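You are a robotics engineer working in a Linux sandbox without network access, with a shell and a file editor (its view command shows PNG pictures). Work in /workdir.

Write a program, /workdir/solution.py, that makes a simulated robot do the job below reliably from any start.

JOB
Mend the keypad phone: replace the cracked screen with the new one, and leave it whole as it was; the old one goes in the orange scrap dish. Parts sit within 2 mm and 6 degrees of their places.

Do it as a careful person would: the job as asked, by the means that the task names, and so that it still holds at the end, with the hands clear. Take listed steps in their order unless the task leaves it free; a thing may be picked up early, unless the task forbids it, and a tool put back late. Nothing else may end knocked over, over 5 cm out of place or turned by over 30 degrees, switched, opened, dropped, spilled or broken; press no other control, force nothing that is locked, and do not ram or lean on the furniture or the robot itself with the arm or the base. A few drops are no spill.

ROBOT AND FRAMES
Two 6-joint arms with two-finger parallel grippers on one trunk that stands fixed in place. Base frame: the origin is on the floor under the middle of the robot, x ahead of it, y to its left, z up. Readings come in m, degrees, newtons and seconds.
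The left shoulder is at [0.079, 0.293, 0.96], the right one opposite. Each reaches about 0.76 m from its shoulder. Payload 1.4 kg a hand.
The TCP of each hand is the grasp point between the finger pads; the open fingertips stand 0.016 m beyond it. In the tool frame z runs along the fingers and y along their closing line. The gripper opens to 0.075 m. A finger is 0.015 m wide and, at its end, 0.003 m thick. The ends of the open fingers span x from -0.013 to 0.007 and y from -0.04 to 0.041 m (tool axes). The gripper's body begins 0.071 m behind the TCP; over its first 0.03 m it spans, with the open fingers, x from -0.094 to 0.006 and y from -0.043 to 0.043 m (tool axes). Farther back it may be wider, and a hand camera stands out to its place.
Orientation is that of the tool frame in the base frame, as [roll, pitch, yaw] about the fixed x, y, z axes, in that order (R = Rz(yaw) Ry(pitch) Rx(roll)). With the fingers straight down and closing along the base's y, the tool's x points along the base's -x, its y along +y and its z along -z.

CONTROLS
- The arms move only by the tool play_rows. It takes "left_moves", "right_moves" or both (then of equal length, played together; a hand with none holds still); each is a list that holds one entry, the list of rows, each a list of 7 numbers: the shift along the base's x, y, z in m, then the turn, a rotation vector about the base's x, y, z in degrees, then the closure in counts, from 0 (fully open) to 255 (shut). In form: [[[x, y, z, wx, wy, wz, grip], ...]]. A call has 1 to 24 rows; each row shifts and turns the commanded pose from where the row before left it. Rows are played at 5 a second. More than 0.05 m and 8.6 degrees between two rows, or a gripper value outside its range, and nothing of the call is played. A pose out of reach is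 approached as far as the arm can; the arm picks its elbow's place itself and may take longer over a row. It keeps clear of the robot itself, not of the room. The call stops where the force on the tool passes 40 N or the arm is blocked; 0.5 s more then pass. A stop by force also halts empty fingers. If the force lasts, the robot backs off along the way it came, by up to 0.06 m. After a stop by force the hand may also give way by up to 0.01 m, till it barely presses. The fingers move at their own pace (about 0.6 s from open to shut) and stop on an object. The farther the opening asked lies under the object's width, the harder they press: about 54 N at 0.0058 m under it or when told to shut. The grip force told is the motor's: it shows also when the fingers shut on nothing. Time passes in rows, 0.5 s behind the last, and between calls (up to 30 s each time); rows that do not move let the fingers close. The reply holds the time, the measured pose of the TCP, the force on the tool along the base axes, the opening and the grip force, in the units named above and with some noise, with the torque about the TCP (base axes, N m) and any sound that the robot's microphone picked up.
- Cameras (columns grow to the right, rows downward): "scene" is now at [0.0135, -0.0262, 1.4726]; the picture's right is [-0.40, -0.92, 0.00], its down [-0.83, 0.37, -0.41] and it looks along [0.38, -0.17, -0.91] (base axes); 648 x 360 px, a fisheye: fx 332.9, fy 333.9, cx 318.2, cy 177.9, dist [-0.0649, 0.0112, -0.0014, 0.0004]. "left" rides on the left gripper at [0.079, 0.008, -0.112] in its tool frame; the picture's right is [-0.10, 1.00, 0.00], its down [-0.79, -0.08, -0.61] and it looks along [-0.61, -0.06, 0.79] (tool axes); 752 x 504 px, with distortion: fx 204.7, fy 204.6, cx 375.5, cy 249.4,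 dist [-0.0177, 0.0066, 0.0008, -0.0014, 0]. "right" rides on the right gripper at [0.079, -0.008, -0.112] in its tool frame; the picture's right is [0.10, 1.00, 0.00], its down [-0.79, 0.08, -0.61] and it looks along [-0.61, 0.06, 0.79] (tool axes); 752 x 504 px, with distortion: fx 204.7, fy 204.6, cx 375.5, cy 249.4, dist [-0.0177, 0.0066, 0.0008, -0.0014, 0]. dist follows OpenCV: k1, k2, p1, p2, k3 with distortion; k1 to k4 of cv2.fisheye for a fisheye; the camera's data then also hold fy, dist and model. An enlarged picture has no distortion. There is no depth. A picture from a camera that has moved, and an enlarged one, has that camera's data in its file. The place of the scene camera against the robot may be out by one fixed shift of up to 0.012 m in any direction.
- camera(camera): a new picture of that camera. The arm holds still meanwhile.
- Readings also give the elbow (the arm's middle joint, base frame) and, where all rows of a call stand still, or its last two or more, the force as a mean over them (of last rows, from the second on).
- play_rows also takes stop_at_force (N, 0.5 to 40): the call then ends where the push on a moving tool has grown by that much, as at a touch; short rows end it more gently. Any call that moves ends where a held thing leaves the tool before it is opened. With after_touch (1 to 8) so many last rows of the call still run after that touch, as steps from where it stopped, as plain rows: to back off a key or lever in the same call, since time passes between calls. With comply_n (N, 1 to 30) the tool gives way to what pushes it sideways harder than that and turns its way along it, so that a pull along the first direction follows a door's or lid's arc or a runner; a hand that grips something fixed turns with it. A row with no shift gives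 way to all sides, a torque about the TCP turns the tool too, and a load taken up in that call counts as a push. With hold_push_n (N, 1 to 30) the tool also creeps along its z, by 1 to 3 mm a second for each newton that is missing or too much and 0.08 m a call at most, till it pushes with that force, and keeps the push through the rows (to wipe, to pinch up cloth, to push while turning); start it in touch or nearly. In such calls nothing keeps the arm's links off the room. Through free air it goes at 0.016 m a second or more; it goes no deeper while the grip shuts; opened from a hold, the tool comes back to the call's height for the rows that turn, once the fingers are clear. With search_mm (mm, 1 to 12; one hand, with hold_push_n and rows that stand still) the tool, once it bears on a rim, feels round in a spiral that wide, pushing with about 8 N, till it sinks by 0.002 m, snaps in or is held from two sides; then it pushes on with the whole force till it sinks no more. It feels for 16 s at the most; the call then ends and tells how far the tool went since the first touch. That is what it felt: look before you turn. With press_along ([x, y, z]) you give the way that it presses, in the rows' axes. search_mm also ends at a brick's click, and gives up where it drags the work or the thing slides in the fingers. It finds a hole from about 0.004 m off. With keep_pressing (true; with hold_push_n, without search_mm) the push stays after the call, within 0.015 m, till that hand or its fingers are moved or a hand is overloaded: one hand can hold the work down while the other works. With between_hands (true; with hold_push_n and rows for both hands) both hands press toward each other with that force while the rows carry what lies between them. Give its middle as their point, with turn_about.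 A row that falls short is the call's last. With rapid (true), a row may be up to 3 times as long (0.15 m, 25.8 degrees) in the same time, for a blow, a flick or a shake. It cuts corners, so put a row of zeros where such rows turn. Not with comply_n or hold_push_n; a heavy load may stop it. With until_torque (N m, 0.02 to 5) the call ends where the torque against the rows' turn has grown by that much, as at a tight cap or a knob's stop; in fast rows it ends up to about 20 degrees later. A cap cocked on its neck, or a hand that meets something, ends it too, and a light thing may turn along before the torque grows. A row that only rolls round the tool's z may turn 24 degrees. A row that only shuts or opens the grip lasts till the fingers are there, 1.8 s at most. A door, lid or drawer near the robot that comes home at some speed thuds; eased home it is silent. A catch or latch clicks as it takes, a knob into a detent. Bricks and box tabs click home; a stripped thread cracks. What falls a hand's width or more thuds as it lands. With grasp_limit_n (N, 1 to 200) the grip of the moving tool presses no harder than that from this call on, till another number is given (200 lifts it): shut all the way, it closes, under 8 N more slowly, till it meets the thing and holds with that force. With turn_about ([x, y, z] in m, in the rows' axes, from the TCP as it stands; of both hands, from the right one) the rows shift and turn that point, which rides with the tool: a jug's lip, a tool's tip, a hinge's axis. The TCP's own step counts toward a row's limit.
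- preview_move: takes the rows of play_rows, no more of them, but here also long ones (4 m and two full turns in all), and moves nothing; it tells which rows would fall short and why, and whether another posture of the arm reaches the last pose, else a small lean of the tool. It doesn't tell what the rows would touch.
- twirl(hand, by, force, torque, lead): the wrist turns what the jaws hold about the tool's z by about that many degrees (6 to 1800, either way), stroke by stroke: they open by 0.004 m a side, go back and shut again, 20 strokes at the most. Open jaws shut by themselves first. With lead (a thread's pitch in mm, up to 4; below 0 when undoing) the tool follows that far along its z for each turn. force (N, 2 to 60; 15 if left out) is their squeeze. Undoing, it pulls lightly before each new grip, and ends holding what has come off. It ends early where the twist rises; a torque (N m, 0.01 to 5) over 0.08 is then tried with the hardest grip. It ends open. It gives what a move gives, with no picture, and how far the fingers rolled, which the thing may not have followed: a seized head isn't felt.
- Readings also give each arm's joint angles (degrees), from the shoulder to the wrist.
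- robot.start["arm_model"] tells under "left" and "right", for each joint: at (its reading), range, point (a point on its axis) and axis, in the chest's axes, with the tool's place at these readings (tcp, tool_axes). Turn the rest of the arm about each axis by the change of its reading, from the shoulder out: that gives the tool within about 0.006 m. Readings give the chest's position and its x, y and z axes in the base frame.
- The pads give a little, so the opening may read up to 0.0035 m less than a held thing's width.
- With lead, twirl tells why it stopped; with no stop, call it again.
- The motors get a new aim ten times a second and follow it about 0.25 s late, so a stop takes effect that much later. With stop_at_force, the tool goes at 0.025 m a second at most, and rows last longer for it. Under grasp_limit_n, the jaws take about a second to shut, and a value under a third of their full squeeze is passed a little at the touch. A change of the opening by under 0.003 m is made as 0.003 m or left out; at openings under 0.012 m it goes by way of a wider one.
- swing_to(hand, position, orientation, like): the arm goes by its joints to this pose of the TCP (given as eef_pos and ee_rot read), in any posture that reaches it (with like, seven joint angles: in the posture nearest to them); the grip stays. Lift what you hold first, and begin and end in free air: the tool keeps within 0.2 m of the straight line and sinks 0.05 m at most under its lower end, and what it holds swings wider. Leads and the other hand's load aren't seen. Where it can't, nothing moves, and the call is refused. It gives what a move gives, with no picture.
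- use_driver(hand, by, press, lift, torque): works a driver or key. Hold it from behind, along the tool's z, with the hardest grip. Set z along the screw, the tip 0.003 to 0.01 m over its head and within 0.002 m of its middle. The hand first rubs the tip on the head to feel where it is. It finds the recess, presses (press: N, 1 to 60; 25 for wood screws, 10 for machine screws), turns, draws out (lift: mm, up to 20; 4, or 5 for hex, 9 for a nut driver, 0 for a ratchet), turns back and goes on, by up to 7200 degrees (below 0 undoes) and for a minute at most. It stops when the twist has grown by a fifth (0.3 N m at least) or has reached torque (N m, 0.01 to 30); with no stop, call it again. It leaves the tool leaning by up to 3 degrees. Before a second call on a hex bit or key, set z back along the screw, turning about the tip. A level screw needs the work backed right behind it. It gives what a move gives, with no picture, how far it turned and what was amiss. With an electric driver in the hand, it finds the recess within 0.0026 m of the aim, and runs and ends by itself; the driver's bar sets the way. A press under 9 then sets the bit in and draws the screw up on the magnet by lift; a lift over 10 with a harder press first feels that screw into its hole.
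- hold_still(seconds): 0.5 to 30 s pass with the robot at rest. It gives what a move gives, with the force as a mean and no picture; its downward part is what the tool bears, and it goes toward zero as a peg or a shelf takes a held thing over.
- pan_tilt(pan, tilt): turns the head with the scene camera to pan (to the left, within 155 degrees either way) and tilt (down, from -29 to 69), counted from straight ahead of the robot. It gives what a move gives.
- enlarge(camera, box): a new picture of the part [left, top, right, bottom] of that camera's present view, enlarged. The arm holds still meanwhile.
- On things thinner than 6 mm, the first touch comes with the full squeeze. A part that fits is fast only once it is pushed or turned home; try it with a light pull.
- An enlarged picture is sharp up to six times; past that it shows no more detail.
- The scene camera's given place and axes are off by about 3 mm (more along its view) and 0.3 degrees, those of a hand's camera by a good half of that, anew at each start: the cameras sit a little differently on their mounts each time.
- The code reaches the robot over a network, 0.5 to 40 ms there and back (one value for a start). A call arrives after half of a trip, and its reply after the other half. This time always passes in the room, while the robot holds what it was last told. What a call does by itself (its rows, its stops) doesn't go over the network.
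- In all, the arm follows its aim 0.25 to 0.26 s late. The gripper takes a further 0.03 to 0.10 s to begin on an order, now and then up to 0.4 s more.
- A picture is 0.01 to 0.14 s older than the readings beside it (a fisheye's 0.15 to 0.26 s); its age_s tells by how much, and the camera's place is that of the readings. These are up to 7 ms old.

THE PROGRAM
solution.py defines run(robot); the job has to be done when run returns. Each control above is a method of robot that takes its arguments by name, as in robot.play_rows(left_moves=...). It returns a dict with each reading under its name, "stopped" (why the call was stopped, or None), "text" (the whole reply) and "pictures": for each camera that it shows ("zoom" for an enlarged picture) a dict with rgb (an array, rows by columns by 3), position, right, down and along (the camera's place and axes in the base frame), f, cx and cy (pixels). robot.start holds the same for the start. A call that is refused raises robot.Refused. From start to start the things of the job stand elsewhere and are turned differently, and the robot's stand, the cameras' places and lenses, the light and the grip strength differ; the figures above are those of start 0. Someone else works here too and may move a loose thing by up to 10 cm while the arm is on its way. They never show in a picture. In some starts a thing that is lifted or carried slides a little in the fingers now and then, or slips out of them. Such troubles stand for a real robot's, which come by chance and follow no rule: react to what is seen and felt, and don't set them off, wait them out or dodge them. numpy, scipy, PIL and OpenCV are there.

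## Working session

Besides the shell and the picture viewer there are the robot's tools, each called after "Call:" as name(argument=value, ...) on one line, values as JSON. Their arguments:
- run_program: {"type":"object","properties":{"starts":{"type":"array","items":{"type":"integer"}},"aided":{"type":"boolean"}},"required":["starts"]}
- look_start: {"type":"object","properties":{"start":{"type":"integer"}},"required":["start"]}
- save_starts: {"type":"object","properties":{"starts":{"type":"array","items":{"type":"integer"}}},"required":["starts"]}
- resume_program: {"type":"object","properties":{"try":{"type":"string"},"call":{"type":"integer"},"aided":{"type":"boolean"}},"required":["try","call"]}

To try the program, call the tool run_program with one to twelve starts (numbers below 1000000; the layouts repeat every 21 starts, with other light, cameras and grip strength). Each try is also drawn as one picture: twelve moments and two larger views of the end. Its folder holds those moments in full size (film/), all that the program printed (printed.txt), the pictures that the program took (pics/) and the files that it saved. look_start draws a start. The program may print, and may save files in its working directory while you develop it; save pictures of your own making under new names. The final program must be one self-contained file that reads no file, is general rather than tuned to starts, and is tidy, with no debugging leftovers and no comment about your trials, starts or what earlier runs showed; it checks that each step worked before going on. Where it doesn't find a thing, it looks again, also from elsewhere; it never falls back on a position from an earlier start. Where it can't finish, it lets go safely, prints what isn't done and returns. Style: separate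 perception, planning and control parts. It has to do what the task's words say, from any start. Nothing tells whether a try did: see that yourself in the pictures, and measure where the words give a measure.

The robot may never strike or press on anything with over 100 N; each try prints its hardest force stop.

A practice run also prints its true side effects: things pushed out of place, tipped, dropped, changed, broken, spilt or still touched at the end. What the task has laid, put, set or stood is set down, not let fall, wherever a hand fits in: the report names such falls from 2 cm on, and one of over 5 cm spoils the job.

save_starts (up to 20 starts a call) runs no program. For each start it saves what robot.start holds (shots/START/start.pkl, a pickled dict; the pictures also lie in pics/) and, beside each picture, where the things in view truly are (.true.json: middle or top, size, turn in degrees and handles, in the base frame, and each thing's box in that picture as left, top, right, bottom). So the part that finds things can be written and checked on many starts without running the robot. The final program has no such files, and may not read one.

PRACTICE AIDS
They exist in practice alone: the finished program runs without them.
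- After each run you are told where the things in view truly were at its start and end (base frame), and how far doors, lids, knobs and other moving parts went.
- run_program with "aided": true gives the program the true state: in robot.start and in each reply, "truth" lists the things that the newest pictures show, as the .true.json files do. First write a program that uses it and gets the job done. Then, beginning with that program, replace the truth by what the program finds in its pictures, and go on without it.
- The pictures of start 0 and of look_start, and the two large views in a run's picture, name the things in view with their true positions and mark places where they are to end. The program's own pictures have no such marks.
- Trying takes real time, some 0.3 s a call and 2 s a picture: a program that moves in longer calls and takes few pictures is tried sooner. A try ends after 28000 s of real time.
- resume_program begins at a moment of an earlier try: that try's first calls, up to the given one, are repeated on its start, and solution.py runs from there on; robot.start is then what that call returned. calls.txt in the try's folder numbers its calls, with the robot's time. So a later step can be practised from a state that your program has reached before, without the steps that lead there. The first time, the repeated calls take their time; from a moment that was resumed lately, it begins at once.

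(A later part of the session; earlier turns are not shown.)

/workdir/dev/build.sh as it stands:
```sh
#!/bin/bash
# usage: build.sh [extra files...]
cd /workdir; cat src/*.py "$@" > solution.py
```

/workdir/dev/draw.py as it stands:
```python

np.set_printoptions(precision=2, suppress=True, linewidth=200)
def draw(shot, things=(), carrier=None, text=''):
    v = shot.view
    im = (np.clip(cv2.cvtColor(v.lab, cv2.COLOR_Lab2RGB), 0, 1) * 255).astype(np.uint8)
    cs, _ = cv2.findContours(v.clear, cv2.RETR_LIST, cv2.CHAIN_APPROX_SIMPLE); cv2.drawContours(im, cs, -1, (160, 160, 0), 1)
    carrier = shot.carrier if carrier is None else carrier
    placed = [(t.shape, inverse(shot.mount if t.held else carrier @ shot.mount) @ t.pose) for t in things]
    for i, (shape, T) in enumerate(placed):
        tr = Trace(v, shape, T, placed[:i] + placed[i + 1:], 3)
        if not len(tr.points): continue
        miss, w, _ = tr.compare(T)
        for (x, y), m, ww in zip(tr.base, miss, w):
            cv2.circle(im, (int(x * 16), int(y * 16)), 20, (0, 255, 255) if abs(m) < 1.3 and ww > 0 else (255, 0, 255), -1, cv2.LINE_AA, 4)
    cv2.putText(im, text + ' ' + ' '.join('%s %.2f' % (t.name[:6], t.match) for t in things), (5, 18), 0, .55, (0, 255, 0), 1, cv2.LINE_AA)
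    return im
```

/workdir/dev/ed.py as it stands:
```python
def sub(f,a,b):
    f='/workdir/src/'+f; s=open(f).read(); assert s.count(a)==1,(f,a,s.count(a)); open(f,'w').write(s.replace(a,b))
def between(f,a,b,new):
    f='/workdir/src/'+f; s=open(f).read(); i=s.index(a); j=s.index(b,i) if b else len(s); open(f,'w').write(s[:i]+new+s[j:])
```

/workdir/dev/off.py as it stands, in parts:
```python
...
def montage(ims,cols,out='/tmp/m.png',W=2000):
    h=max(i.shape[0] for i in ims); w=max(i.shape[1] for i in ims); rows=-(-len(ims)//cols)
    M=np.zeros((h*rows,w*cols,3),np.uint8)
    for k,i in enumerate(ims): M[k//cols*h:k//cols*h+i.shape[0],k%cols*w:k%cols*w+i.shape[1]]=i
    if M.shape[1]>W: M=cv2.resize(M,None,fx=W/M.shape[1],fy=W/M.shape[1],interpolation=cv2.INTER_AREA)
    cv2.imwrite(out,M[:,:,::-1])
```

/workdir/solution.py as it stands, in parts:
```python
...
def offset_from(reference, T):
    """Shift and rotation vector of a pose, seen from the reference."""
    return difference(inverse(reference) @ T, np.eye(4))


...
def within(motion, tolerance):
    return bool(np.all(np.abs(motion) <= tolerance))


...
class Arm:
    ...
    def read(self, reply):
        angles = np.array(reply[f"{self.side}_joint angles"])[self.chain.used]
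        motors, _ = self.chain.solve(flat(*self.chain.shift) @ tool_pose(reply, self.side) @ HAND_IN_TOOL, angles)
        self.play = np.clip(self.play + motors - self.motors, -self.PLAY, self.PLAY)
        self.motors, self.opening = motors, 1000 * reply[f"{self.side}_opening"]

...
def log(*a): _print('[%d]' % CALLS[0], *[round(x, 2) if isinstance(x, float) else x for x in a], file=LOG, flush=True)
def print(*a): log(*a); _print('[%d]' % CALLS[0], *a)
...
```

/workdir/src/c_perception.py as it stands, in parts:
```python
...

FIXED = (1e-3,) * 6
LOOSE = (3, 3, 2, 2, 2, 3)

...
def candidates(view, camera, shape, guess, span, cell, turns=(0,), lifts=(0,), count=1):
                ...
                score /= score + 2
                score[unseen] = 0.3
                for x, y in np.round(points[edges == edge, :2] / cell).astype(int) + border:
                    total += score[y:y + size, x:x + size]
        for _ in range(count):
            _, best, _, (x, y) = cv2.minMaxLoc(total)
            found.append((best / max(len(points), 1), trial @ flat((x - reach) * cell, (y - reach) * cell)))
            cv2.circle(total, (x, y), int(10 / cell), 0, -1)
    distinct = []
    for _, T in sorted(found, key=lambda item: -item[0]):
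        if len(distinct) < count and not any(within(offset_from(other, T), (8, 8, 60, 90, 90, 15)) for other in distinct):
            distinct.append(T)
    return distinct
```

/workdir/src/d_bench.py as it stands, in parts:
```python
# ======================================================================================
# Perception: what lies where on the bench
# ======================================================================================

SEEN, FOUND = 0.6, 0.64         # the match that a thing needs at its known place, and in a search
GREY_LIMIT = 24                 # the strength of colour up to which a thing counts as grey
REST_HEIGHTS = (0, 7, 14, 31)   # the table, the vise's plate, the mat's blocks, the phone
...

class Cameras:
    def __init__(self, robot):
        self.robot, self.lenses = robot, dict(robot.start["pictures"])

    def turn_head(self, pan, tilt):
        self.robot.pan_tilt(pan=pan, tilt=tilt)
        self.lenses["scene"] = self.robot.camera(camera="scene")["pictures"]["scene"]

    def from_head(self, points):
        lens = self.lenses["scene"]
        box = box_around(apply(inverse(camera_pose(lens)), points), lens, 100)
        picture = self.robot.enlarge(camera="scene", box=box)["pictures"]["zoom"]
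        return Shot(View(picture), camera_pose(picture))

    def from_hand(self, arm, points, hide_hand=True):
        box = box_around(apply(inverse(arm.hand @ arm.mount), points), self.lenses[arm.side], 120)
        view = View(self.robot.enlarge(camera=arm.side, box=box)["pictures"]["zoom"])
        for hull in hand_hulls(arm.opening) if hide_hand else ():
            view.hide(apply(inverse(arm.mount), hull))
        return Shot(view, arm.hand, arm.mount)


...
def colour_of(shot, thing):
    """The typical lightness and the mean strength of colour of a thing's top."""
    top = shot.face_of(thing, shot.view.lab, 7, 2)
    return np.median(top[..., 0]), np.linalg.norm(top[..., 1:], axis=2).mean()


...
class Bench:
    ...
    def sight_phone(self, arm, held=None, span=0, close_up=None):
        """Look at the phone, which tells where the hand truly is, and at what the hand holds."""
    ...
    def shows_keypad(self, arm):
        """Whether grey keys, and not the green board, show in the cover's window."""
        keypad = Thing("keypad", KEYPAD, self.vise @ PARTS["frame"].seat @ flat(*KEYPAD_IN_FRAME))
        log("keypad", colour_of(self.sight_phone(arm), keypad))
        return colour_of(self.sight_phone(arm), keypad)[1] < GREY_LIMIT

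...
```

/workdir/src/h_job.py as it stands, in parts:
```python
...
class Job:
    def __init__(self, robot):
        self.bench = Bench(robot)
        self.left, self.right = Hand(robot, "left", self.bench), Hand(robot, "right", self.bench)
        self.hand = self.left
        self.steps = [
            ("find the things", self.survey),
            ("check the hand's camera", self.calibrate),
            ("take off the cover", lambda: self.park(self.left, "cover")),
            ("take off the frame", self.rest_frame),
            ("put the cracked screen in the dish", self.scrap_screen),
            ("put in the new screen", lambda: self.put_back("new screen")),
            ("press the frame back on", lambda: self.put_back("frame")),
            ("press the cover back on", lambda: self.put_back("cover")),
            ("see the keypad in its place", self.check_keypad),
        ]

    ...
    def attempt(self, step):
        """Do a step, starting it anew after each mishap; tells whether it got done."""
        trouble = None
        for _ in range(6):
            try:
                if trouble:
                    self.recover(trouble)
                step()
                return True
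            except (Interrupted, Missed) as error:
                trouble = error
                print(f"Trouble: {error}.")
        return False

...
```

```bash
cd /workdir; python3 - <<'EOF'
exec(open('/workdir/dev/ed.py').read())
sub('c_perception.py','''    distinct = []
    for _, T in sorted(found, key=lambda item: -item[0]):
        if len(distinct) < count and not any(within(offset_from(other, T), (8, 8, 60, 90, 90, 15)) for other in distinct):
''','''    distinct, alike = [], (8, 8, 60, 90, 90, 15)
    for _, T in sorted(found, key=lambda item: -item[0]):
        if len(distinct) < count and not any(within(offset_from(other, T), alike) for other in distinct):
''')
sub('d_bench.py','''        log("keypad", colour_of(self.sight_phone(arm), keypad))
''','')
sub('h_job.py','''        self.hand = self.left
''','''        self.hand = self.left
        self.mishaps = (Interrupted, Missed, robot.Refused)
''')
sub('h_job.py','''            except (Interrupted, Missed) as error:''','''            except self.mishaps as error:''')
sub('h_job.py','''# ======================================================================================

class Job:''','''# ======================================================================================


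class Job:
    """The steps in their order, and what is done when one of them fails."""
''')
sub('d_bench.py','''class Cameras:
''','''class Cameras:
    """Takes enlarged pictures that cover given points."""

''')
EOF
dev/build.sh; python3 - <<'EOF'
import ast,re,collections
s=open('/workdir/solution.py').read(); t=ast.parse(s)
names=set()
for n in ast.walk(t):
    if isinstance(n,(ast.FunctionDef,ast.ClassDef)): names.add(n.name)
    if isinstance(n,ast.Name) and isinstance(n.ctx,ast.Store): names.add(n.id)
    if isinstance(n,ast.Attribute) and isinstance(n.ctx,ast.Store): names.add(n.attr)
    if isinstance(n,ast.arg): names.add(n.arg)
for k in sorted(names):
    c=len(re.findall(r'\b'+k+r'\b',s))
    if c<2: print(k,c)
# unused locals
for f in ast.walk(t):
    if isinstance(f,ast.FunctionDef):
        st={n.id for n in ast.walk(f) if isinstance(n,ast.Name) and isinstance(n.ctx,ast.Store)}|{a.arg for a in f.args.args}
        ld={n.id for n in ast.walk(f) if isinstance(n,ast.Name) and isinstance(n.ctx,ast.Load)}
        u=st-ld-{'_','self'}
        if u: print(f.name,u)
print(max(map(len,s.splitlines())), '\n\n\n\n' in s, 'log(' in s)
EOF
grep -n "Refused" -r start0 dev/*.py | head -5; cat runs/064_start81/printed.txt; ls runs/064_start81 | head -20
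```

```text
FIXED 1
120 False False
dev/dbg.py:10:    def __init__(s, robot): s._r = robot; s.start = robot.start; s.Refused = robot.Refused; s.last = robot.start
[241] The phone is mended.
calls.txt
film
film.png
log.txt
meta.pkl
pics
printed.txt
solution.py
state006.txt
state017.txt
state043.txt
state071.txt
state123.txt
state165.txt
state202.txt
state237.txt
v005.jpg
v006.jpg
v008.jpg
v011.jpg
```

```bash
cd /workdir; grep -n "FIXED" dev/draw.py dev/dbg.py dev/drop.py dev/off.py; python3 - <<'EOF'
exec(open('/workdir/dev/ed.py').read())
sub('c_perception.py','''FIXED = (1e-3,) * 6
''','')
EOF
dev/build.sh; python3 -c "import solution; print('ok')"; rm -rf __pycache__
```

```text
ok
```

Call:
run_program(starts=[92,93,94,95,96,97,98,99,100,101,102,103])

```text
start 92: the program ran to its end; ended at 309 s after 207 calls; force stops 0; side effects: none; picture: runs/065_start92/film.png
truly, at the start (base frame, m): new screen middle [0.439, 0.196, 0.766], turned -100.0 degrees; keypad middle [0.388, 0.1, 0.786], turned -90.0 degrees; front cover middle [0.415, 0.1, 0.784], turned -90.0 degrees; cracked screen middle [0.442, 0.1, 0.783], turned -90.0 degrees; orange scrap dish top [0.34, -0.001, 0.754], turned -105.0 degrees; screen rest middle [0.387, 0.239, 0.757], turned -100.0 degrees; scrap dish middle [0.34, -0.001, 0.76], turned -105.0 degrees; kitchen scale tare button middle [0.534, 0.165, 0.769], slid to -0.0 (shut 0.0, open 0.002); kitchen scale middle [0.62, 0.22, 0.759], turned -90.0 degrees
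truly, at the end (base frame, m): new screen middle [0.442, 0.1, 0.783], turned -90.0 degrees; keypad middle [0.388, 0.1, 0.786], turned -90.0 degrees; screen frame middle [0.415, 0.1, 0.783], turned -90.0 degrees; front cover middle [0.415, 0.1, 0.784], turned -90.0 degrees; cracked screen middle [0.341, -0.003, 0.756], turned -121.0 degrees; orange scrap dish top [0.34, -0.001, 0.754], turned -105.0 degrees; screen rest middle [0.387, 0.239, 0.757], turned -100.0 degrees; scrap dish middle [0.34, -0.001, 0.76], turned -105.0 degrees; kitchen scale tare button middle [0.534, 0.165, 0.769], slid to -0.0 (shut 0.0, open 0.002)
truly, parts that move: kitchen scale tare button slides from 0 (shut) to 2 (open) mm: -0 at the start, -0 to -0 on the way, -0 at the end; tweezer leg turns from 0 (shut) to 3 (open) degrees: -0 at the start, -0 to -0 on the way, -0 at the end
The phone is mended.

start 93: the program ran to its end; ended at 375 s after 246 calls; force stops 0; side effects: none; picture: runs/065_start93/film.png
truly, at the start (base frame, m): new screen middle [0.553, 0.159, 0.766], turned -92.0 degrees; keypad middle [0.488, 0.05, 0.786], turned -90.0 degrees; front cover middle [0.515, 0.05, 0.784], turned -90.0 degrees; cracked screen middle [0.542, 0.05, 0.783], turned -90.0 degrees; orange scrap dish top [0.559, -0.085, 0.754], turned -87.0 degrees; screen rest middle [0.496, 0.194, 0.757], turned -92.0 degrees; kitchen scale tare button middle [0.634, 0.115, 0.769], slid to -0.0 (shut 0.0, open 0.002); scrap dish middle [0.559, -0.085, 0.76], turned -87.0 degrees
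truly, at the end (base frame, m): new screen middle [0.542, 0.05, 0.783], turned -90.0 degrees; keypad middle [0.488, 0.05, 0.786], turned -90.0 degrees; screen frame middle [0.515, 0.05, 0.783], turned -90.0 degrees; front cover middle [0.515, 0.05, 0.784], turned -90.0 degrees; cracked screen middle [0.559, -0.087, 0.756], turned -71.0 degrees; orange scrap dish top [0.56, -0.085, 0.754], turned -87.0 degrees; screen rest middle [0.496, 0.194, 0.757], turned -92.0 degrees
truly, parts that move: kitchen scale tare button slides from 0 (shut) to 2 (open) mm: -0 at the start, -0 to -0 on the way, -0 at the end; tweezer leg turns from 0 (shut) to 3 (open) degrees: -0 at the start, -0 to -0 on the way, -0 at the end
The phone is mended.

start 94: the program ran to its end; ended at 343 s after 223 calls; force stops 0; side effects: none; picture: runs/065_start94/film.png
truly, at the start (base frame, m): new screen middle [0.481, 0.078, 0.766], turned -99.0 degrees; keypad middle [0.438, 0.0, 0.786], turned -90.0 degrees; front cover middle [0.465, 0.0, 0.784], turned -90.0 degrees; cracked screen middle [0.492, 0.0, 0.783], turned -90.0 degrees; orange scrap dish top [0.502, -0.107, 0.754], turned -118.0 degrees; screen rest middle [0.429, 0.12, 0.757], turned -99.0 degrees; scrap dish middle [0.502, -0.107, 0.76], turned -118.0 degrees; kitchen scale tare button middle [0.584, 0.065, 0.769], slid to -0.0 (shut 0.0, open 0.002); kitchen scale middle [0.67, 0.12, 0.759], turned -90.0 degrees
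truly, at the end (base frame, m): new screen middle [0.492, 0.0, 0.783], turned -90.0 degrees; keypad middle [0.438, 0.0, 0.786], turned -90.0 degrees; screen frame middle [0.465, 0.0, 0.783], turned -90.0 degrees; front cover middle [0.465, 0.0, 0.784], turned -90.0 degrees; cracked screen middle [0.501, -0.109, 0.756], turned -43.0 degrees; orange scrap dish top [0.502, -0.107, 0.754], turned -118.0 degrees; screen rest middle [0.429, 0.12, 0.757], turned -99.0 degrees; scrap dish middle [0.502, -0.107, 0.76], turned -118.0 degrees
truly, parts that move: kitchen scale tare button slides from 0 (shut) to 2 (open) mm: -0 at the start, -0 to -0 on the way, -0 at the end; tweezer leg turns from 0 (shut) to 3 (open) degrees: -0 at the start, -0 to -0 on the way, -0 at the end
The phone is mended.

start 95: the program ran to its end; ended at 595 s after 347 calls; force stops 0; side effects: none; picture: runs/065_start95/film.png
truly, at the start (base frame, m): new screen middle [0.537, 0.162, 0.766], turned -79.0 degrees; keypad middle [0.488, 0.05, 0.786], turned -90.0 degrees; front cover middle [0.515, 0.05, 0.784], turned -90.0 degrees; cracked screen middle [0.542, 0.05, 0.783], turned -90.0 degrees; orange scrap dish top [0.494, -0.161, 0.754], turned -83.0 degrees; screen rest middle [0.474, 0.183, 0.757], turned -79.0 degrees; scrap dish middle [0.494, -0.161, 0.76], turned -83.0 degrees; kitchen scale tare button middle [0.634, 0.115, 0.769], slid to -0.0 (shut 0.0, open 0.002)
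truly, at the end (base frame, m): new screen middle [0.542, 0.05, 0.783], turned -90.0 degrees; keypad middle [0.489, 0.05, 0.786], turned -90.0 degrees; screen frame middle [0.515, 0.05, 0.783], turned -90.0 degrees; front cover middle [0.515, 0.05, 0.784], turned -90.0 degrees; cracked screen middle [0.494, -0.162, 0.756], turned -68.0 degrees; orange scrap dish top [0.494, -0.161, 0.754], turned -83.0 degrees; scrap dish middle [0.494, -0.161, 0.76], turned -83.0 degrees; screen rest middle [0.474, 0.183, 0.757], turned -79.0 degrees
truly, parts that move: kitchen scale tare button slides from 0 (shut) to 2 (open) mm: -0 at the start, -0 to -0 on the way, -0 at the end
Trouble: no place within reach has room for the new screen.
Trouble: no place within reach has room for the new screen.
The phone is mended.

start 96: the program ran to its end; ended at 344 s after 232 calls; force stops 0; side effects: none; picture: runs/065_start96/film.png
truly, at the start (base frame, m): new screen middle [0.426, 0.209, 0.766], turned -99.0 degrees; keypad middle [0.388, 0.1, 0.786], turned -90.0 degrees; front cover middle [0.415, 0.1, 0.784], turned -90.0 degrees; cracked screen middle [0.442, 0.1, 0.783], turned -90.0 degrees; orange scrap dish top [0.34, -0.03, 0.754], turned -91.0 degrees; screen rest middle [0.375, 0.252, 0.757], turned -99.0 degrees; scrap dish middle [0.34, -0.03, 0.76], turned -91.0 degrees; kitchen scale tare button middle [0.534, 0.165, 0.769], slid to -0.0 (shut 0.0, open 0.002); kitchen scale middle [0.62, 0.22, 0.759], turned -90.0 degrees
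truly, at the end (base frame, m): new screen middle [0.442, 0.1, 0.783], turned -90.0 degrees; keypad middle [0.388, 0.1, 0.786], turned -90.0 degrees; screen frame middle [0.415, 0.1, 0.783], turned -90.0 degrees; front cover middle [0.415, 0.1, 0.784], turned -90.0 degrees; cracked screen middle [0.339, -0.028, 0.756], turned -106.0 degrees; orange scrap dish top [0.34, -0.03, 0.754], turned -91.0 degrees; screen rest middle [0.375, 0.252, 0.757], turned -99.0 degrees; scrap dish middle [0.34, -0.03, 0.76], turned -91.0 degrees; kitchen scale tare button middle [0.534, 0.165, 0.769], slid to -0.0 (shut 0.0, open 0.002)
truly, parts that move: kitchen scale tare button slides from 0 (shut) to 2 (open) mm: -0 at the start, -0 to -0 on the way, -0 at the end; tweezer leg turns from 0 (shut) to 3 (open) degrees: -0 at the start, -0 to -0 on the way, -0 at the end
The phone is mended.

start 97: the program ran to its end; ended at 304 s after 198 calls; force stops 0; side effects: none; picture: runs/065_start97/film.png
truly, at the start (base frame, m): new screen middle [0.534, 0.181, 0.766], turned -91.0 degrees; keypad middle [0.488, 0.1, 0.786], turned -90.0 degrees; front cover middle [0.515, 0.1, 0.784], turned -90.0 degrees; cracked screen middle [0.542, 0.1, 0.783], turned -90.0 degrees; orange scrap dish top [0.517, -0.034, 0.754], turned -76.0 degrees; screen rest middle [0.477, 0.216, 0.757], turned -91.0 degrees; scrap dish middle [0.517, -0.034, 0.76], turned -76.0 degrees; kitchen scale tare button middle [0.634, 0.165, 0.769], slid to -0.0 (shut 0.0, open 0.002); kitchen scale middle [0.72, 0.22, 0.759], turned -90.0 degrees
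truly, at the end (base frame, m): new screen middle [0.542, 0.1, 0.783], turned -90.0 degrees; keypad middle [0.488, 0.1, 0.786], turned -90.0 degrees; screen frame middle [0.515, 0.1, 0.783], turned -90.0 degrees; front cover middle [0.515, 0.1, 0.784], turned -90.0 degrees; cracked screen middle [0.516, -0.033, 0.756], turned -151.0 degrees; orange scrap dish top [0.518, -0.034, 0.754], turned -76.0 degrees; screen rest middle [0.477, 0.216, 0.757], turned -91.0 degrees
truly, parts that move: kitchen scale tare button slides from 0 (shut) to 2 (open) mm: -0 at the start, -0 to -0 on the way, -0 at the end; tweezer leg turns from 0 (shut) to 3 (open) degrees: -0 at the start, -0 to -0 on the way, -0 at the end
The phone is mended.

start 98: the program ran to its end; ended at 308 s after 208 calls; force stops 0; side effects: none; picture: runs/065_start98/film.png
truly, at the start (base frame, m): new screen middle [0.507, 0.153, 0.766], turned -88.0 degrees; keypad middle [0.438, 0.05, 0.786], turned -90.0 degrees; front cover middle [0.465, 0.05, 0.784], turned -90.0 degrees; cracked screen middle [0.492, 0.05, 0.783], turned -90.0 degrees; orange scrap dish top [0.402, -0.087, 0.754], turned -97.0 degrees; scrap dish middle [0.402, -0.087, 0.76], turned -97.0 degrees; screen rest middle [0.448, 0.184, 0.757], turned -88.0 degrees; kitchen scale tare button middle [0.584, 0.115, 0.769], slid to -0.0 (shut 0.0, open 0.002)
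truly, at the end (base frame, m): new screen middle [0.492, 0.05, 0.783], turned -90.0 degrees; keypad middle [0.438, 0.05, 0.786], turned -90.0 degrees; screen frame middle [0.465, 0.05, 0.783], turned -90.0 degrees; front cover middle [0.465, 0.05, 0.784], turned -90.0 degrees; cracked screen middle [0.401, -0.086, 0.756], turned -113.0 degrees; orange scrap dish top [0.402, -0.088, 0.754], turned -97.0 degrees; screen rest middle [0.448, 0.184, 0.757], turned -88.0 degrees; scrap dish middle [0.402, -0.088, 0.76], turned -97.0 degrees
truly, parts that move: kitchen scale tare button slides from 0 (shut) to 2 (open) mm: -0 at the start, -0 to -0 on the way, -0 at the end
The phone is mended.

start 99: the program ran to its end; ended at 360 s after 239 calls; force stops 0; side effects: none; picture: runs/065_start99/film.png
truly, at the start (base frame, m): new screen middle [0.493, 0.119, 0.766], turned -95.0 degrees; keypad middle [0.438, 0.0, 0.786], turned -90.0 degrees; front cover middle [0.465, 0.0, 0.784], turned -90.0 degrees; cracked screen middle [0.492, 0.0, 0.783], turned -90.0 degrees; orange scrap dish top [0.458, -0.178, 0.754], turned -81.0 degrees; screen rest middle [0.438, 0.158, 0.757], turned -95.0 degrees; scrap dish middle [0.458, -0.178, 0.76], turned -81.0 degrees; kitchen scale tare button middle [0.584, 0.065, 0.769], slid to -0.0 (shut 0.0, open 0.002); kitchen scale middle [0.67, 0.12, 0.759], turned -90.0 degrees
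truly, at the end (base frame, m): new screen middle [0.492, 0.0, 0.783], turned -90.0 degrees; keypad middle [0.438, 0.0, 0.786], turned -90.0 degrees; screen frame middle [0.465, 0.0, 0.783], turned -90.0 degrees; front cover middle [0.465, 0.0, 0.784], turned -90.0 degrees; cracked screen middle [0.457, -0.178, 0.756], turned -66.0 degrees; orange scrap dish top [0.457, -0.176, 0.754], turned -81.0 degrees; scrap dish middle [0.457, -0.176, 0.76], turned -81.0 degrees; screen rest middle [0.438, 0.158, 0.757], turned -95.0 degrees
truly, parts that move: kitchen scale tare button slides from 0 (shut) to 2 (open) mm: -0 at the start, -0 to -0 on the way, -0 at the end; tweezer leg turns from 0 (shut) to 3 (open) degrees: -0 at the start, -0 to -0 on the way, -0 at the end
The phone is mended.

start 100: the program ran to its end; ended at 325 s after 210 calls; force stops 0; side effects: none; picture: runs/065_start100/film.png
truly, at the start (base frame, m): new screen middle [0.544, 0.16, 0.766], turned -95.0 degrees; keypad middle [0.488, 0.05, 0.786], turned -90.0 degrees; front cover middle [0.515, 0.05, 0.784], turned -90.0 degrees; cracked screen middle [0.542, 0.05, 0.783], turned -90.0 degrees; orange scrap dish top [0.46, -0.089, 0.754], turned -55.0 degrees; screen rest middle [0.489, 0.199, 0.757], turned -95.0 degrees; scrap dish middle [0.46, -0.089, 0.76], turned -55.0 degrees; kitchen scale tare button middle [0.634, 0.115, 0.769], slid to -0.0 (shut 0.0, open 0.002)
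truly, at the end (base frame, m): new screen middle [0.542, 0.05, 0.783], turned -90.0 degrees; keypad middle [0.488, 0.05, 0.786], turned -90.0 degrees; screen frame middle [0.515, 0.05, 0.783], turned -90.0 degrees; front cover middle [0.515, 0.05, 0.784], turned -90.0 degrees; cracked screen middle [0.46, -0.09, 0.756], turned -131.0 degrees; orange scrap dish top [0.46, -0.089, 0.754], turned -55.0 degrees; screen rest middle [0.489, 0.199, 0.757], turned -95.0 degrees; scrap dish middle [0.46, -0.089, 0.76], turned -55.0 degrees
truly, parts that move: kitchen scale tare button slides from 0 (shut) to 2 (open) mm: -0 at the start, -0 to -0 on the way, -0 at the end; tweezer leg turns from 0 (shut) to 3 (open) degrees: -0 at the start, -0 to -0 on the way, -0 at the end
The phone is mended.

start 101: the program ran to its end; ended at 370 s after 240 calls; force stops 0; side effects: none; picture: runs/065_start101/film.png
truly, at the start (base frame, m): new screen middle [0.488, 0.124, 0.766], turned -84.0 degrees; keypad middle [0.438, 0.0, 0.786], turned -90.0 degrees; front cover middle [0.465, 0.0, 0.784], turned -90.0 degrees; cracked screen middle [0.492, 0.0, 0.783], turned -90.0 degrees; orange scrap dish top [0.449, -0.219, 0.754], turned -72.0 degrees; screen rest middle [0.427, 0.152, 0.757], turned -84.0 degrees; scrap dish middle [0.449, -0.219, 0.76], turned -72.0 degrees; kitchen scale tare button middle [0.584, 0.065, 0.769], slid to -0.0 (shut 0.0, open 0.002); kitchen scale middle [0.67, 0.12, 0.759], turned -90.0 degrees
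truly, at the end (base frame, m): new screen middle [0.492, 0.0, 0.783], turned -90.0 degrees; keypad middle [0.438, 0.0, 0.786], turned -90.0 degrees; screen frame middle [0.465, 0.0, 0.783], turned -90.0 degrees; front cover middle [0.465, 0.0, 0.784], turned -90.0 degrees; cracked screen middle [0.449, -0.218, 0.756], turned -72.0 degrees; orange scrap dish top [0.448, -0.217, 0.754], turned -72.0 degrees; scrap dish middle [0.448, -0.217, 0.76], turned -72.0 degrees; screen rest middle [0.427, 0.152, 0.757], turned -84.0 degrees
truly, parts that move: kitchen scale tare button slides from 0 (shut) to 2 (open) mm: -0 at the start, -0 to -0 on the way, -0 at the end; tweezer leg turns from 0 (shut) to 3 (open) degrees: -0 at the start, -0 to -0 on the way, -0 at the end
The phone is mended.

start 102: the program ran to its end; ended at 368 s after 236 calls; force stops 0; side effects: none; picture: runs/065_start102/film.png
truly, at the start (base frame, m): new screen middle [0.55, 0.228, 0.766], turned -83.0 degrees; keypad middle [0.488, 0.1, 0.786], turned -90.0 degrees; front cover middle [0.515, 0.1, 0.784], turned -90.0 degrees; cracked screen middle [0.542, 0.1, 0.783], turned -90.0 degrees; orange scrap dish top [0.56, -0.055, 0.754], turned -85.0 degrees; screen rest middle [0.488, 0.254, 0.757], turned -83.0 degrees; kitchen scale tare button middle [0.634, 0.165, 0.769], slid to -0.0 (shut 0.0, open 0.002); scrap dish middle [0.56, -0.055, 0.76], turned -85.0 degrees; kitchen scale middle [0.72, 0.22, 0.759], turned -90.0 degrees
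truly, at the end (base frame, m): new screen middle [0.542, 0.1, 0.783], turned -90.0 degrees; keypad middle [0.488, 0.1, 0.786], turned -90.0 degrees; screen frame middle [0.515, 0.1, 0.783], turned -90.0 degrees; front cover middle [0.515, 0.1, 0.784], turned -90.0 degrees; cracked screen middle [0.562, -0.054, 0.756], turned -69.0 degrees; orange scrap dish top [0.56, -0.055, 0.754], turned -85.0 degrees; screen rest middle [0.488, 0.254, 0.757], turned -83.0 degrees
truly, parts that move: kitchen scale tare button slides from 0 (shut) to 2 (open) mm: -0 at the start, -0 to -0 on the way, -0 at the end
The phone is mended.

start 103: the program ran to its end; ended at 438 s after 277 calls; force stops 0; side effects: none; picture: runs/065_start103/film.png
truly, at the start (base frame, m): new screen middle [0.435, 0.05, 0.766], turned -93.0 degrees; keypad middle [0.388, -0.05, 0.786], turned -90.0 degrees; front cover middle [0.415, -0.05, 0.784], turned -90.0 degrees; cracked screen middle [0.442, -0.05, 0.783], turned -90.0 degrees; orange scrap dish top [0.435, -0.234, 0.754], turned -71.0 degrees; screen rest middle [0.379, 0.087, 0.757], turned -93.0 degrees; scrap dish middle [0.435, -0.234, 0.76], turned -71.0 degrees; kitchen scale tare button middle [0.534, 0.015, 0.769], slid to -0.0 (shut 0.0, open 0.002); kitchen scale middle [0.62, 0.07, 0.759], turned -90.0 degrees
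truly, at the end (base frame, m): new screen middle [0.442, -0.05, 0.783], turned -90.0 degrees; keypad middle [0.388, -0.05, 0.786], turned -90.0 degrees; screen frame middle [0.415, -0.05, 0.783], turned -90.0 degrees; front cover middle [0.415, -0.05, 0.784], turned -90.0 degrees; cracked screen middle [0.435, -0.235, 0.756], turned -87.0 degrees; orange scrap dish top [0.435, -0.234, 0.754], turned -71.0 degrees; scrap dish middle [0.435, -0.234, 0.76], turned -71.0 degrees; screen rest middle [0.379, 0.087, 0.757], turned -93.0 degrees
truly, parts that move: kitchen scale tare button slides from 0 (shut) to 2 (open) mm: -0 at the start, -0 to -0 on the way, -0 at the end; tweezer leg turns from 0 (shut) to 3 (open) degrees: -0 at the start, -0 to -0 on the way, -0 at the end
The phone is mended.
```

View /workdir/runs/065_start95/film.png

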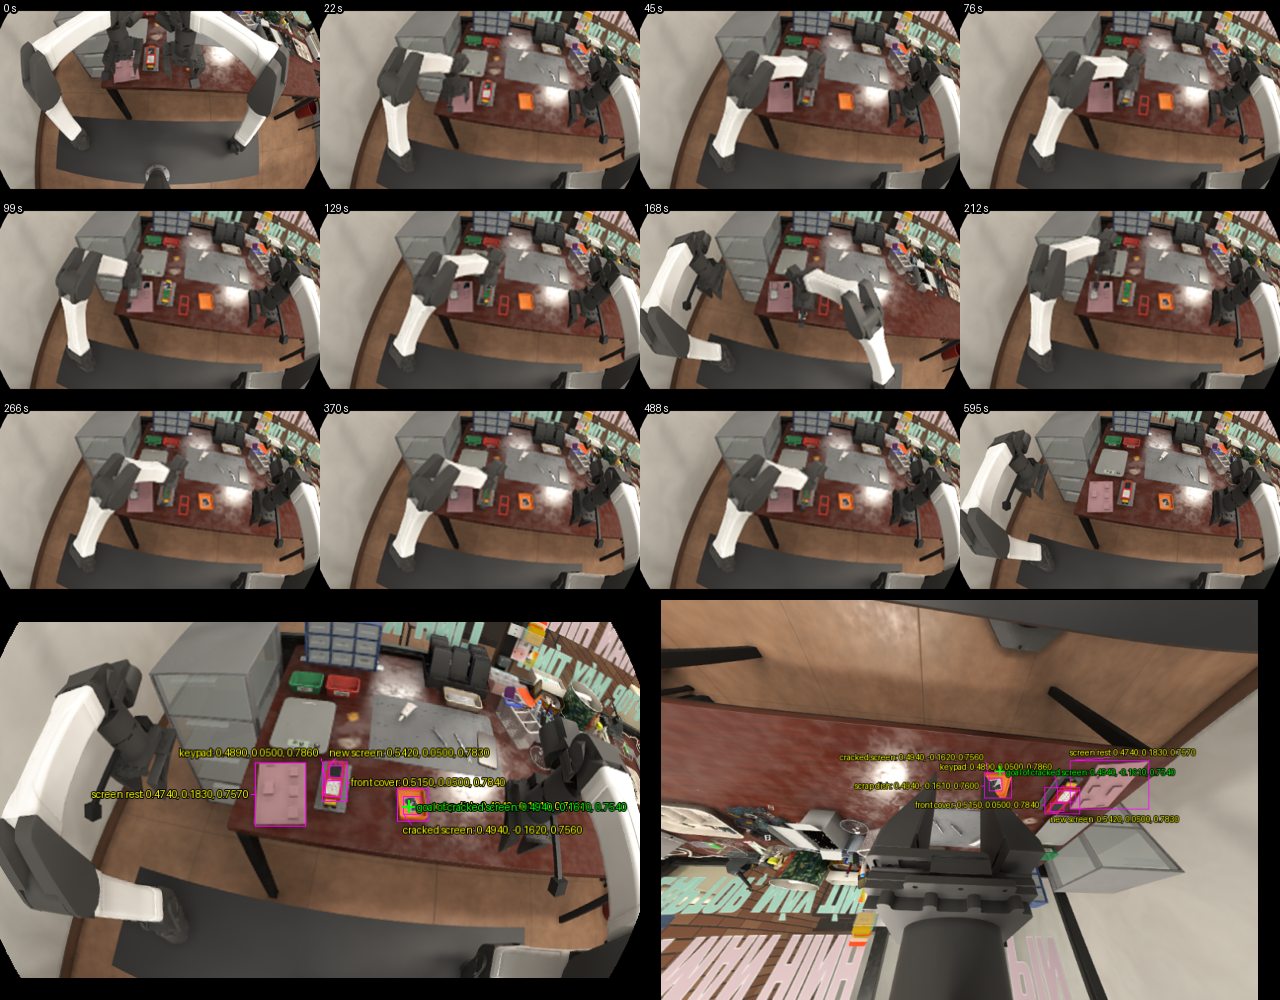

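```bash
cd /workdir; cp solution.py dev/final_v3.py; dev/build.sh dev/draw.py dev/dbg.py
```

```text
(no output)
```

Call:
run_program(starts=[95])

```text
start 95: the program ran to its end; ended at 404 s after 255 calls; force stops 0; side effects: none; picture: runs/066_start95/film.png
truly, at the start (base frame, m): new screen middle [0.537, 0.162, 0.766], turned -79.0 degrees; keypad middle [0.488, 0.05, 0.786], turned -90.0 degrees; front cover middle [0.515, 0.05, 0.784], turned -90.0 degrees; cracked screen middle [0.542, 0.05, 0.783], turned -90.0 degrees; orange scrap dish top [0.494, -0.161, 0.754], turned -83.0 degrees; screen rest middle [0.474, 0.183, 0.757], turned -79.0 degrees; scrap dish middle [0.494, -0.161, 0.76], turned -83.0 degrees; kitchen scale tare button middle [0.634, 0.115, 0.769], slid to -0.0 (shut 0.0, open 0.002)
truly, at the end (base frame, m): new screen middle [0.542, 0.05, 0.783], turned -90.0 degrees; keypad middle [0.488, 0.05, 0.786], turned -90.0 degrees; screen frame middle [0.515, 0.05, 0.783], turned -90.0 degrees; front cover middle [0.515, 0.05, 0.784], turned -90.0 degrees; cracked screen middle [0.496, -0.161, 0.756], turned -68.0 degrees; orange scrap dish top [0.494, -0.161, 0.754], turned -83.0 degrees; scrap dish middle [0.494, -0.161, 0.76], turned -83.0 degrees; screen rest middle [0.474, 0.183, 0.757], turned -79.0 degrees
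truly, parts that move: kitchen scale tare button slides from 0 (shut) to 2 (open) mm: -0 at the start, -0 to -0 on the way, -0 at the end
[255] The phone is mended.
```

```bash
cd /workdir; ls runs/065_start95/pics | grep png | tr '\n' ' ' | cut -c1-2500; echo; sed -n 160,175p runs/065_start95/calls.txt | cut -c1-220; grep -n -A28 "put in the new" runs/066_start95/log.txt | cut -c1-160; cat dev/off.py | head -40
```

```text
000_left.png 000_right.png 000_scene.png 005_scene.png 006_zoom.png 007_zoom.png 010_zoom.png 014_zoom.png 016_zoom.png 018_zoom.png 020_zoom.png 027_zoom.png 029_zoom.png 036_zoom.png 039_zoom.png 044_zoom.png 053_zoom.png 059_zoom.png 061_zoom.png 070_zoom.png 072_zoom.png 078_zoom.png 083_zoom.png 091_zoom.png 096_zoom.png 099_zoom.png 104_zoom.png 106_zoom.png 111_zoom.png 119_zoom.png 124_zoom.png 129_zoom.png 131_zoom.png 137_zoom.png 139_zoom.png 144_zoom.png 146_zoom.png 153_zoom.png 158_zoom.png 162_zoom.png 164_zoom.png 169_zoom.png 171_zoom.png 174_zoom.png 176_zoom.png 178_zoom.png 184_zoom.png 186_zoom.png 188_zoom.png 193_zoom.png 195_zoom.png 198_zoom.png 204_zoom.png 206_zoom.png 208_zoom.png 212_zoom.png 215_zoom.png 220_zoom.png 222_zoom.png 225_zoom.png 232_zoom.png 234_zoom.png 236_zoom.png 242_zoom.png 244_zoom.png 246_zoom.png 250_zoom.png 252_zoom.png 258_zoom.png 260_zoom.png 262_zoom.png 266_zoom.png 268_zoom.png 274_zoom.png 276_zoom.png 278_zoom.png 285_zoom.png 287_zoom.png 289_zoom.png 292_zoom.png 298_zoom.png 300_zoom.png 302_zoom.png 306_zoom.png 308_zoom.png 311_zoom.png 317_zoom.png 319_zoom.png 321_zoom.png 325_zoom.png 326_zoom.png 331_zoom.png 333_zoom.png 338_zoom.png 340_zoom.png 343_zoom.png 345_zoom.png 347_zoom.png 356_zoom.png 357_zoom.png 362_zoom.png 364_zoom.png 368_zoom.png 370_zoom.png 373_zoom.png 375_zoom.png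 378_zoom.png 387_zoom.png 388_zoom.png 389_zoom.png 

160 251.0 s play_rows
161 252.7 s play_rows
162 252.7 s enlarge
163 255.4 s play_rows
164 255.4 s enlarge
165 257.4 s play_rows
166 259.1 s play_rows
167 259.1 s enlarge
168 264.6 s play_rows
169 266.1 s play_rows
170 268.7 s play_rows
171 269.8 s play_rows
172 269.8 s enlarge
173 272.7 s play_rows
174 272.7 s enlarge
175 274.4 s play_rows
66:[125] == put in the new screen None
67-[126]   end right 52.65 0.48
68-[127]   end right 317.92 2.1
69-[128]   end left 375.31 2.89
70-[131]   end left 47.07 0.52
71-[132]   end left 14.84 2.56
72-[134]   end left 24.02 0.88
73-[136]   end left 4.77 1.27
74-[137]   end left 1.27 2.04
75-[138]   end left 1.42 1.78
76-[139]   end left 1.92 0.64
77-[142] grip new screen 32.9 2.76 3.34 0.92
78-[145]   end left 19.16 1.1
79-[146]   end left 108.55 0.88
80-[148]   end left 6.58 1.44
81-[149]   seen [ 1.21  0.01  0.03  0.05 -0.19 -0.12] [ -1.3    2.73 -29.95] 0.91
82-[150]   end left 1.27 2.16
83-[151]   end left 2.34 0.44
84-[152]   seen [ 0.43 -0.73 -0.04 -0.04 -0.23  0.04] [ -1.36   2.76 -29.94] 0.9
85-[156] slide 2
86-[157]   seen [-0.82 -0.3   0.09  0.93 -0.88  0.13] [ -0.7    2.48 -33.89] 0.88
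87-[160]   end left 22.0 1.99
88-[162] seated new screen 0.9 [-0.46 -0.25  0.15 -0.06 -0.28  0.04]
89-[162] == press the frame back on None
90-[164]   end left 6.01 0.7
91-[165]   end left 178.88 0.91
92-[166]   end left 21.02 1.54
93-[168]   end left 23.08 0.96
94-[170]   end left 7.33 1.06
import pickle,glob,time,sys,json
for f in sorted(glob.glob('/workdir/src/*.py')): exec(compile(open(f).read(),f,'exec'))
exec(open('/workdir/dev/draw.py').read())
from PIL import Image
log=lambda *a:None
def shots(run):
    M=pickle.load(open(f'/workdir/runs/{run}/meta.pkl','rb')); fs=sorted(glob.glob(f'/workdir/runs/{run}/pics/*zoom.png'),key=lambda f:int(f.split('/')[-1].split('_')[0]))
    for m,f in zip(M,fs[len(fs)-len(M):]): m['file']=f; m['run']=run
    return M
def mk(m):
    v=View(dict(rgb=np.array(Image.open(m['file']).convert('RGB')),f=m['f'],cx=m['centre'][0],cy=m['centre'][1]))
    v.clear=np.unpackbits(m['clear'])[:v.clear.size].reshape(v.clear.shape)
    return Shot(v,np.eye(4))
def steps(run):
    return [(int(l.split(']')[0][1:]),l.split('== ')[1].rsplit(' ',1)[0]) for l in open(f'/workdir/runs/{run}/log.txt') if '==' in l]
def montage(ims,cols,out='/tmp/m.png',W=2000):
    h=max(i.shape[0] for i in ims); w=max(i.shape[1] for i in ims); rows=-(-len(ims)//cols)
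    M=np.zeros((h*rows,w*cols,3),np.uint8)
    for k,i in enumerate(ims): M[k//cols*h:k//cols*h+i.shape[0],k%cols*w:k%cols*w+i.shape[1]]=i
    if M.shape[1]>W: M=cv2.resize(M,None,fx=W/M.shape[1],fy=W/M.shape[1],interpolation=cv2.INTER_AREA)
    cv2.imwrite(out,M[:,:,::-1])
```

```bash
cd /workdir; python3 - <<'EOF'
exec(open('dev/off.py').read())
ims=[]
for n in (176,178,184,186,188,198,204,208,215,220,232,236,252,258,262,278,311,317,319,321):
    im=np.array(Image.open(f'runs/065_start95/pics/{n:03d}_zoom.png').convert('RGB'))
    im=cv2.resize(im,(500,int(500*im.shape[0]/im.shape[1]))); cv2.putText(im,str(n),(5,25),0,0.9,(255,255,0),2); ims.append(im)
montage(ims,4)
EOF
```

```text
(no output)
```

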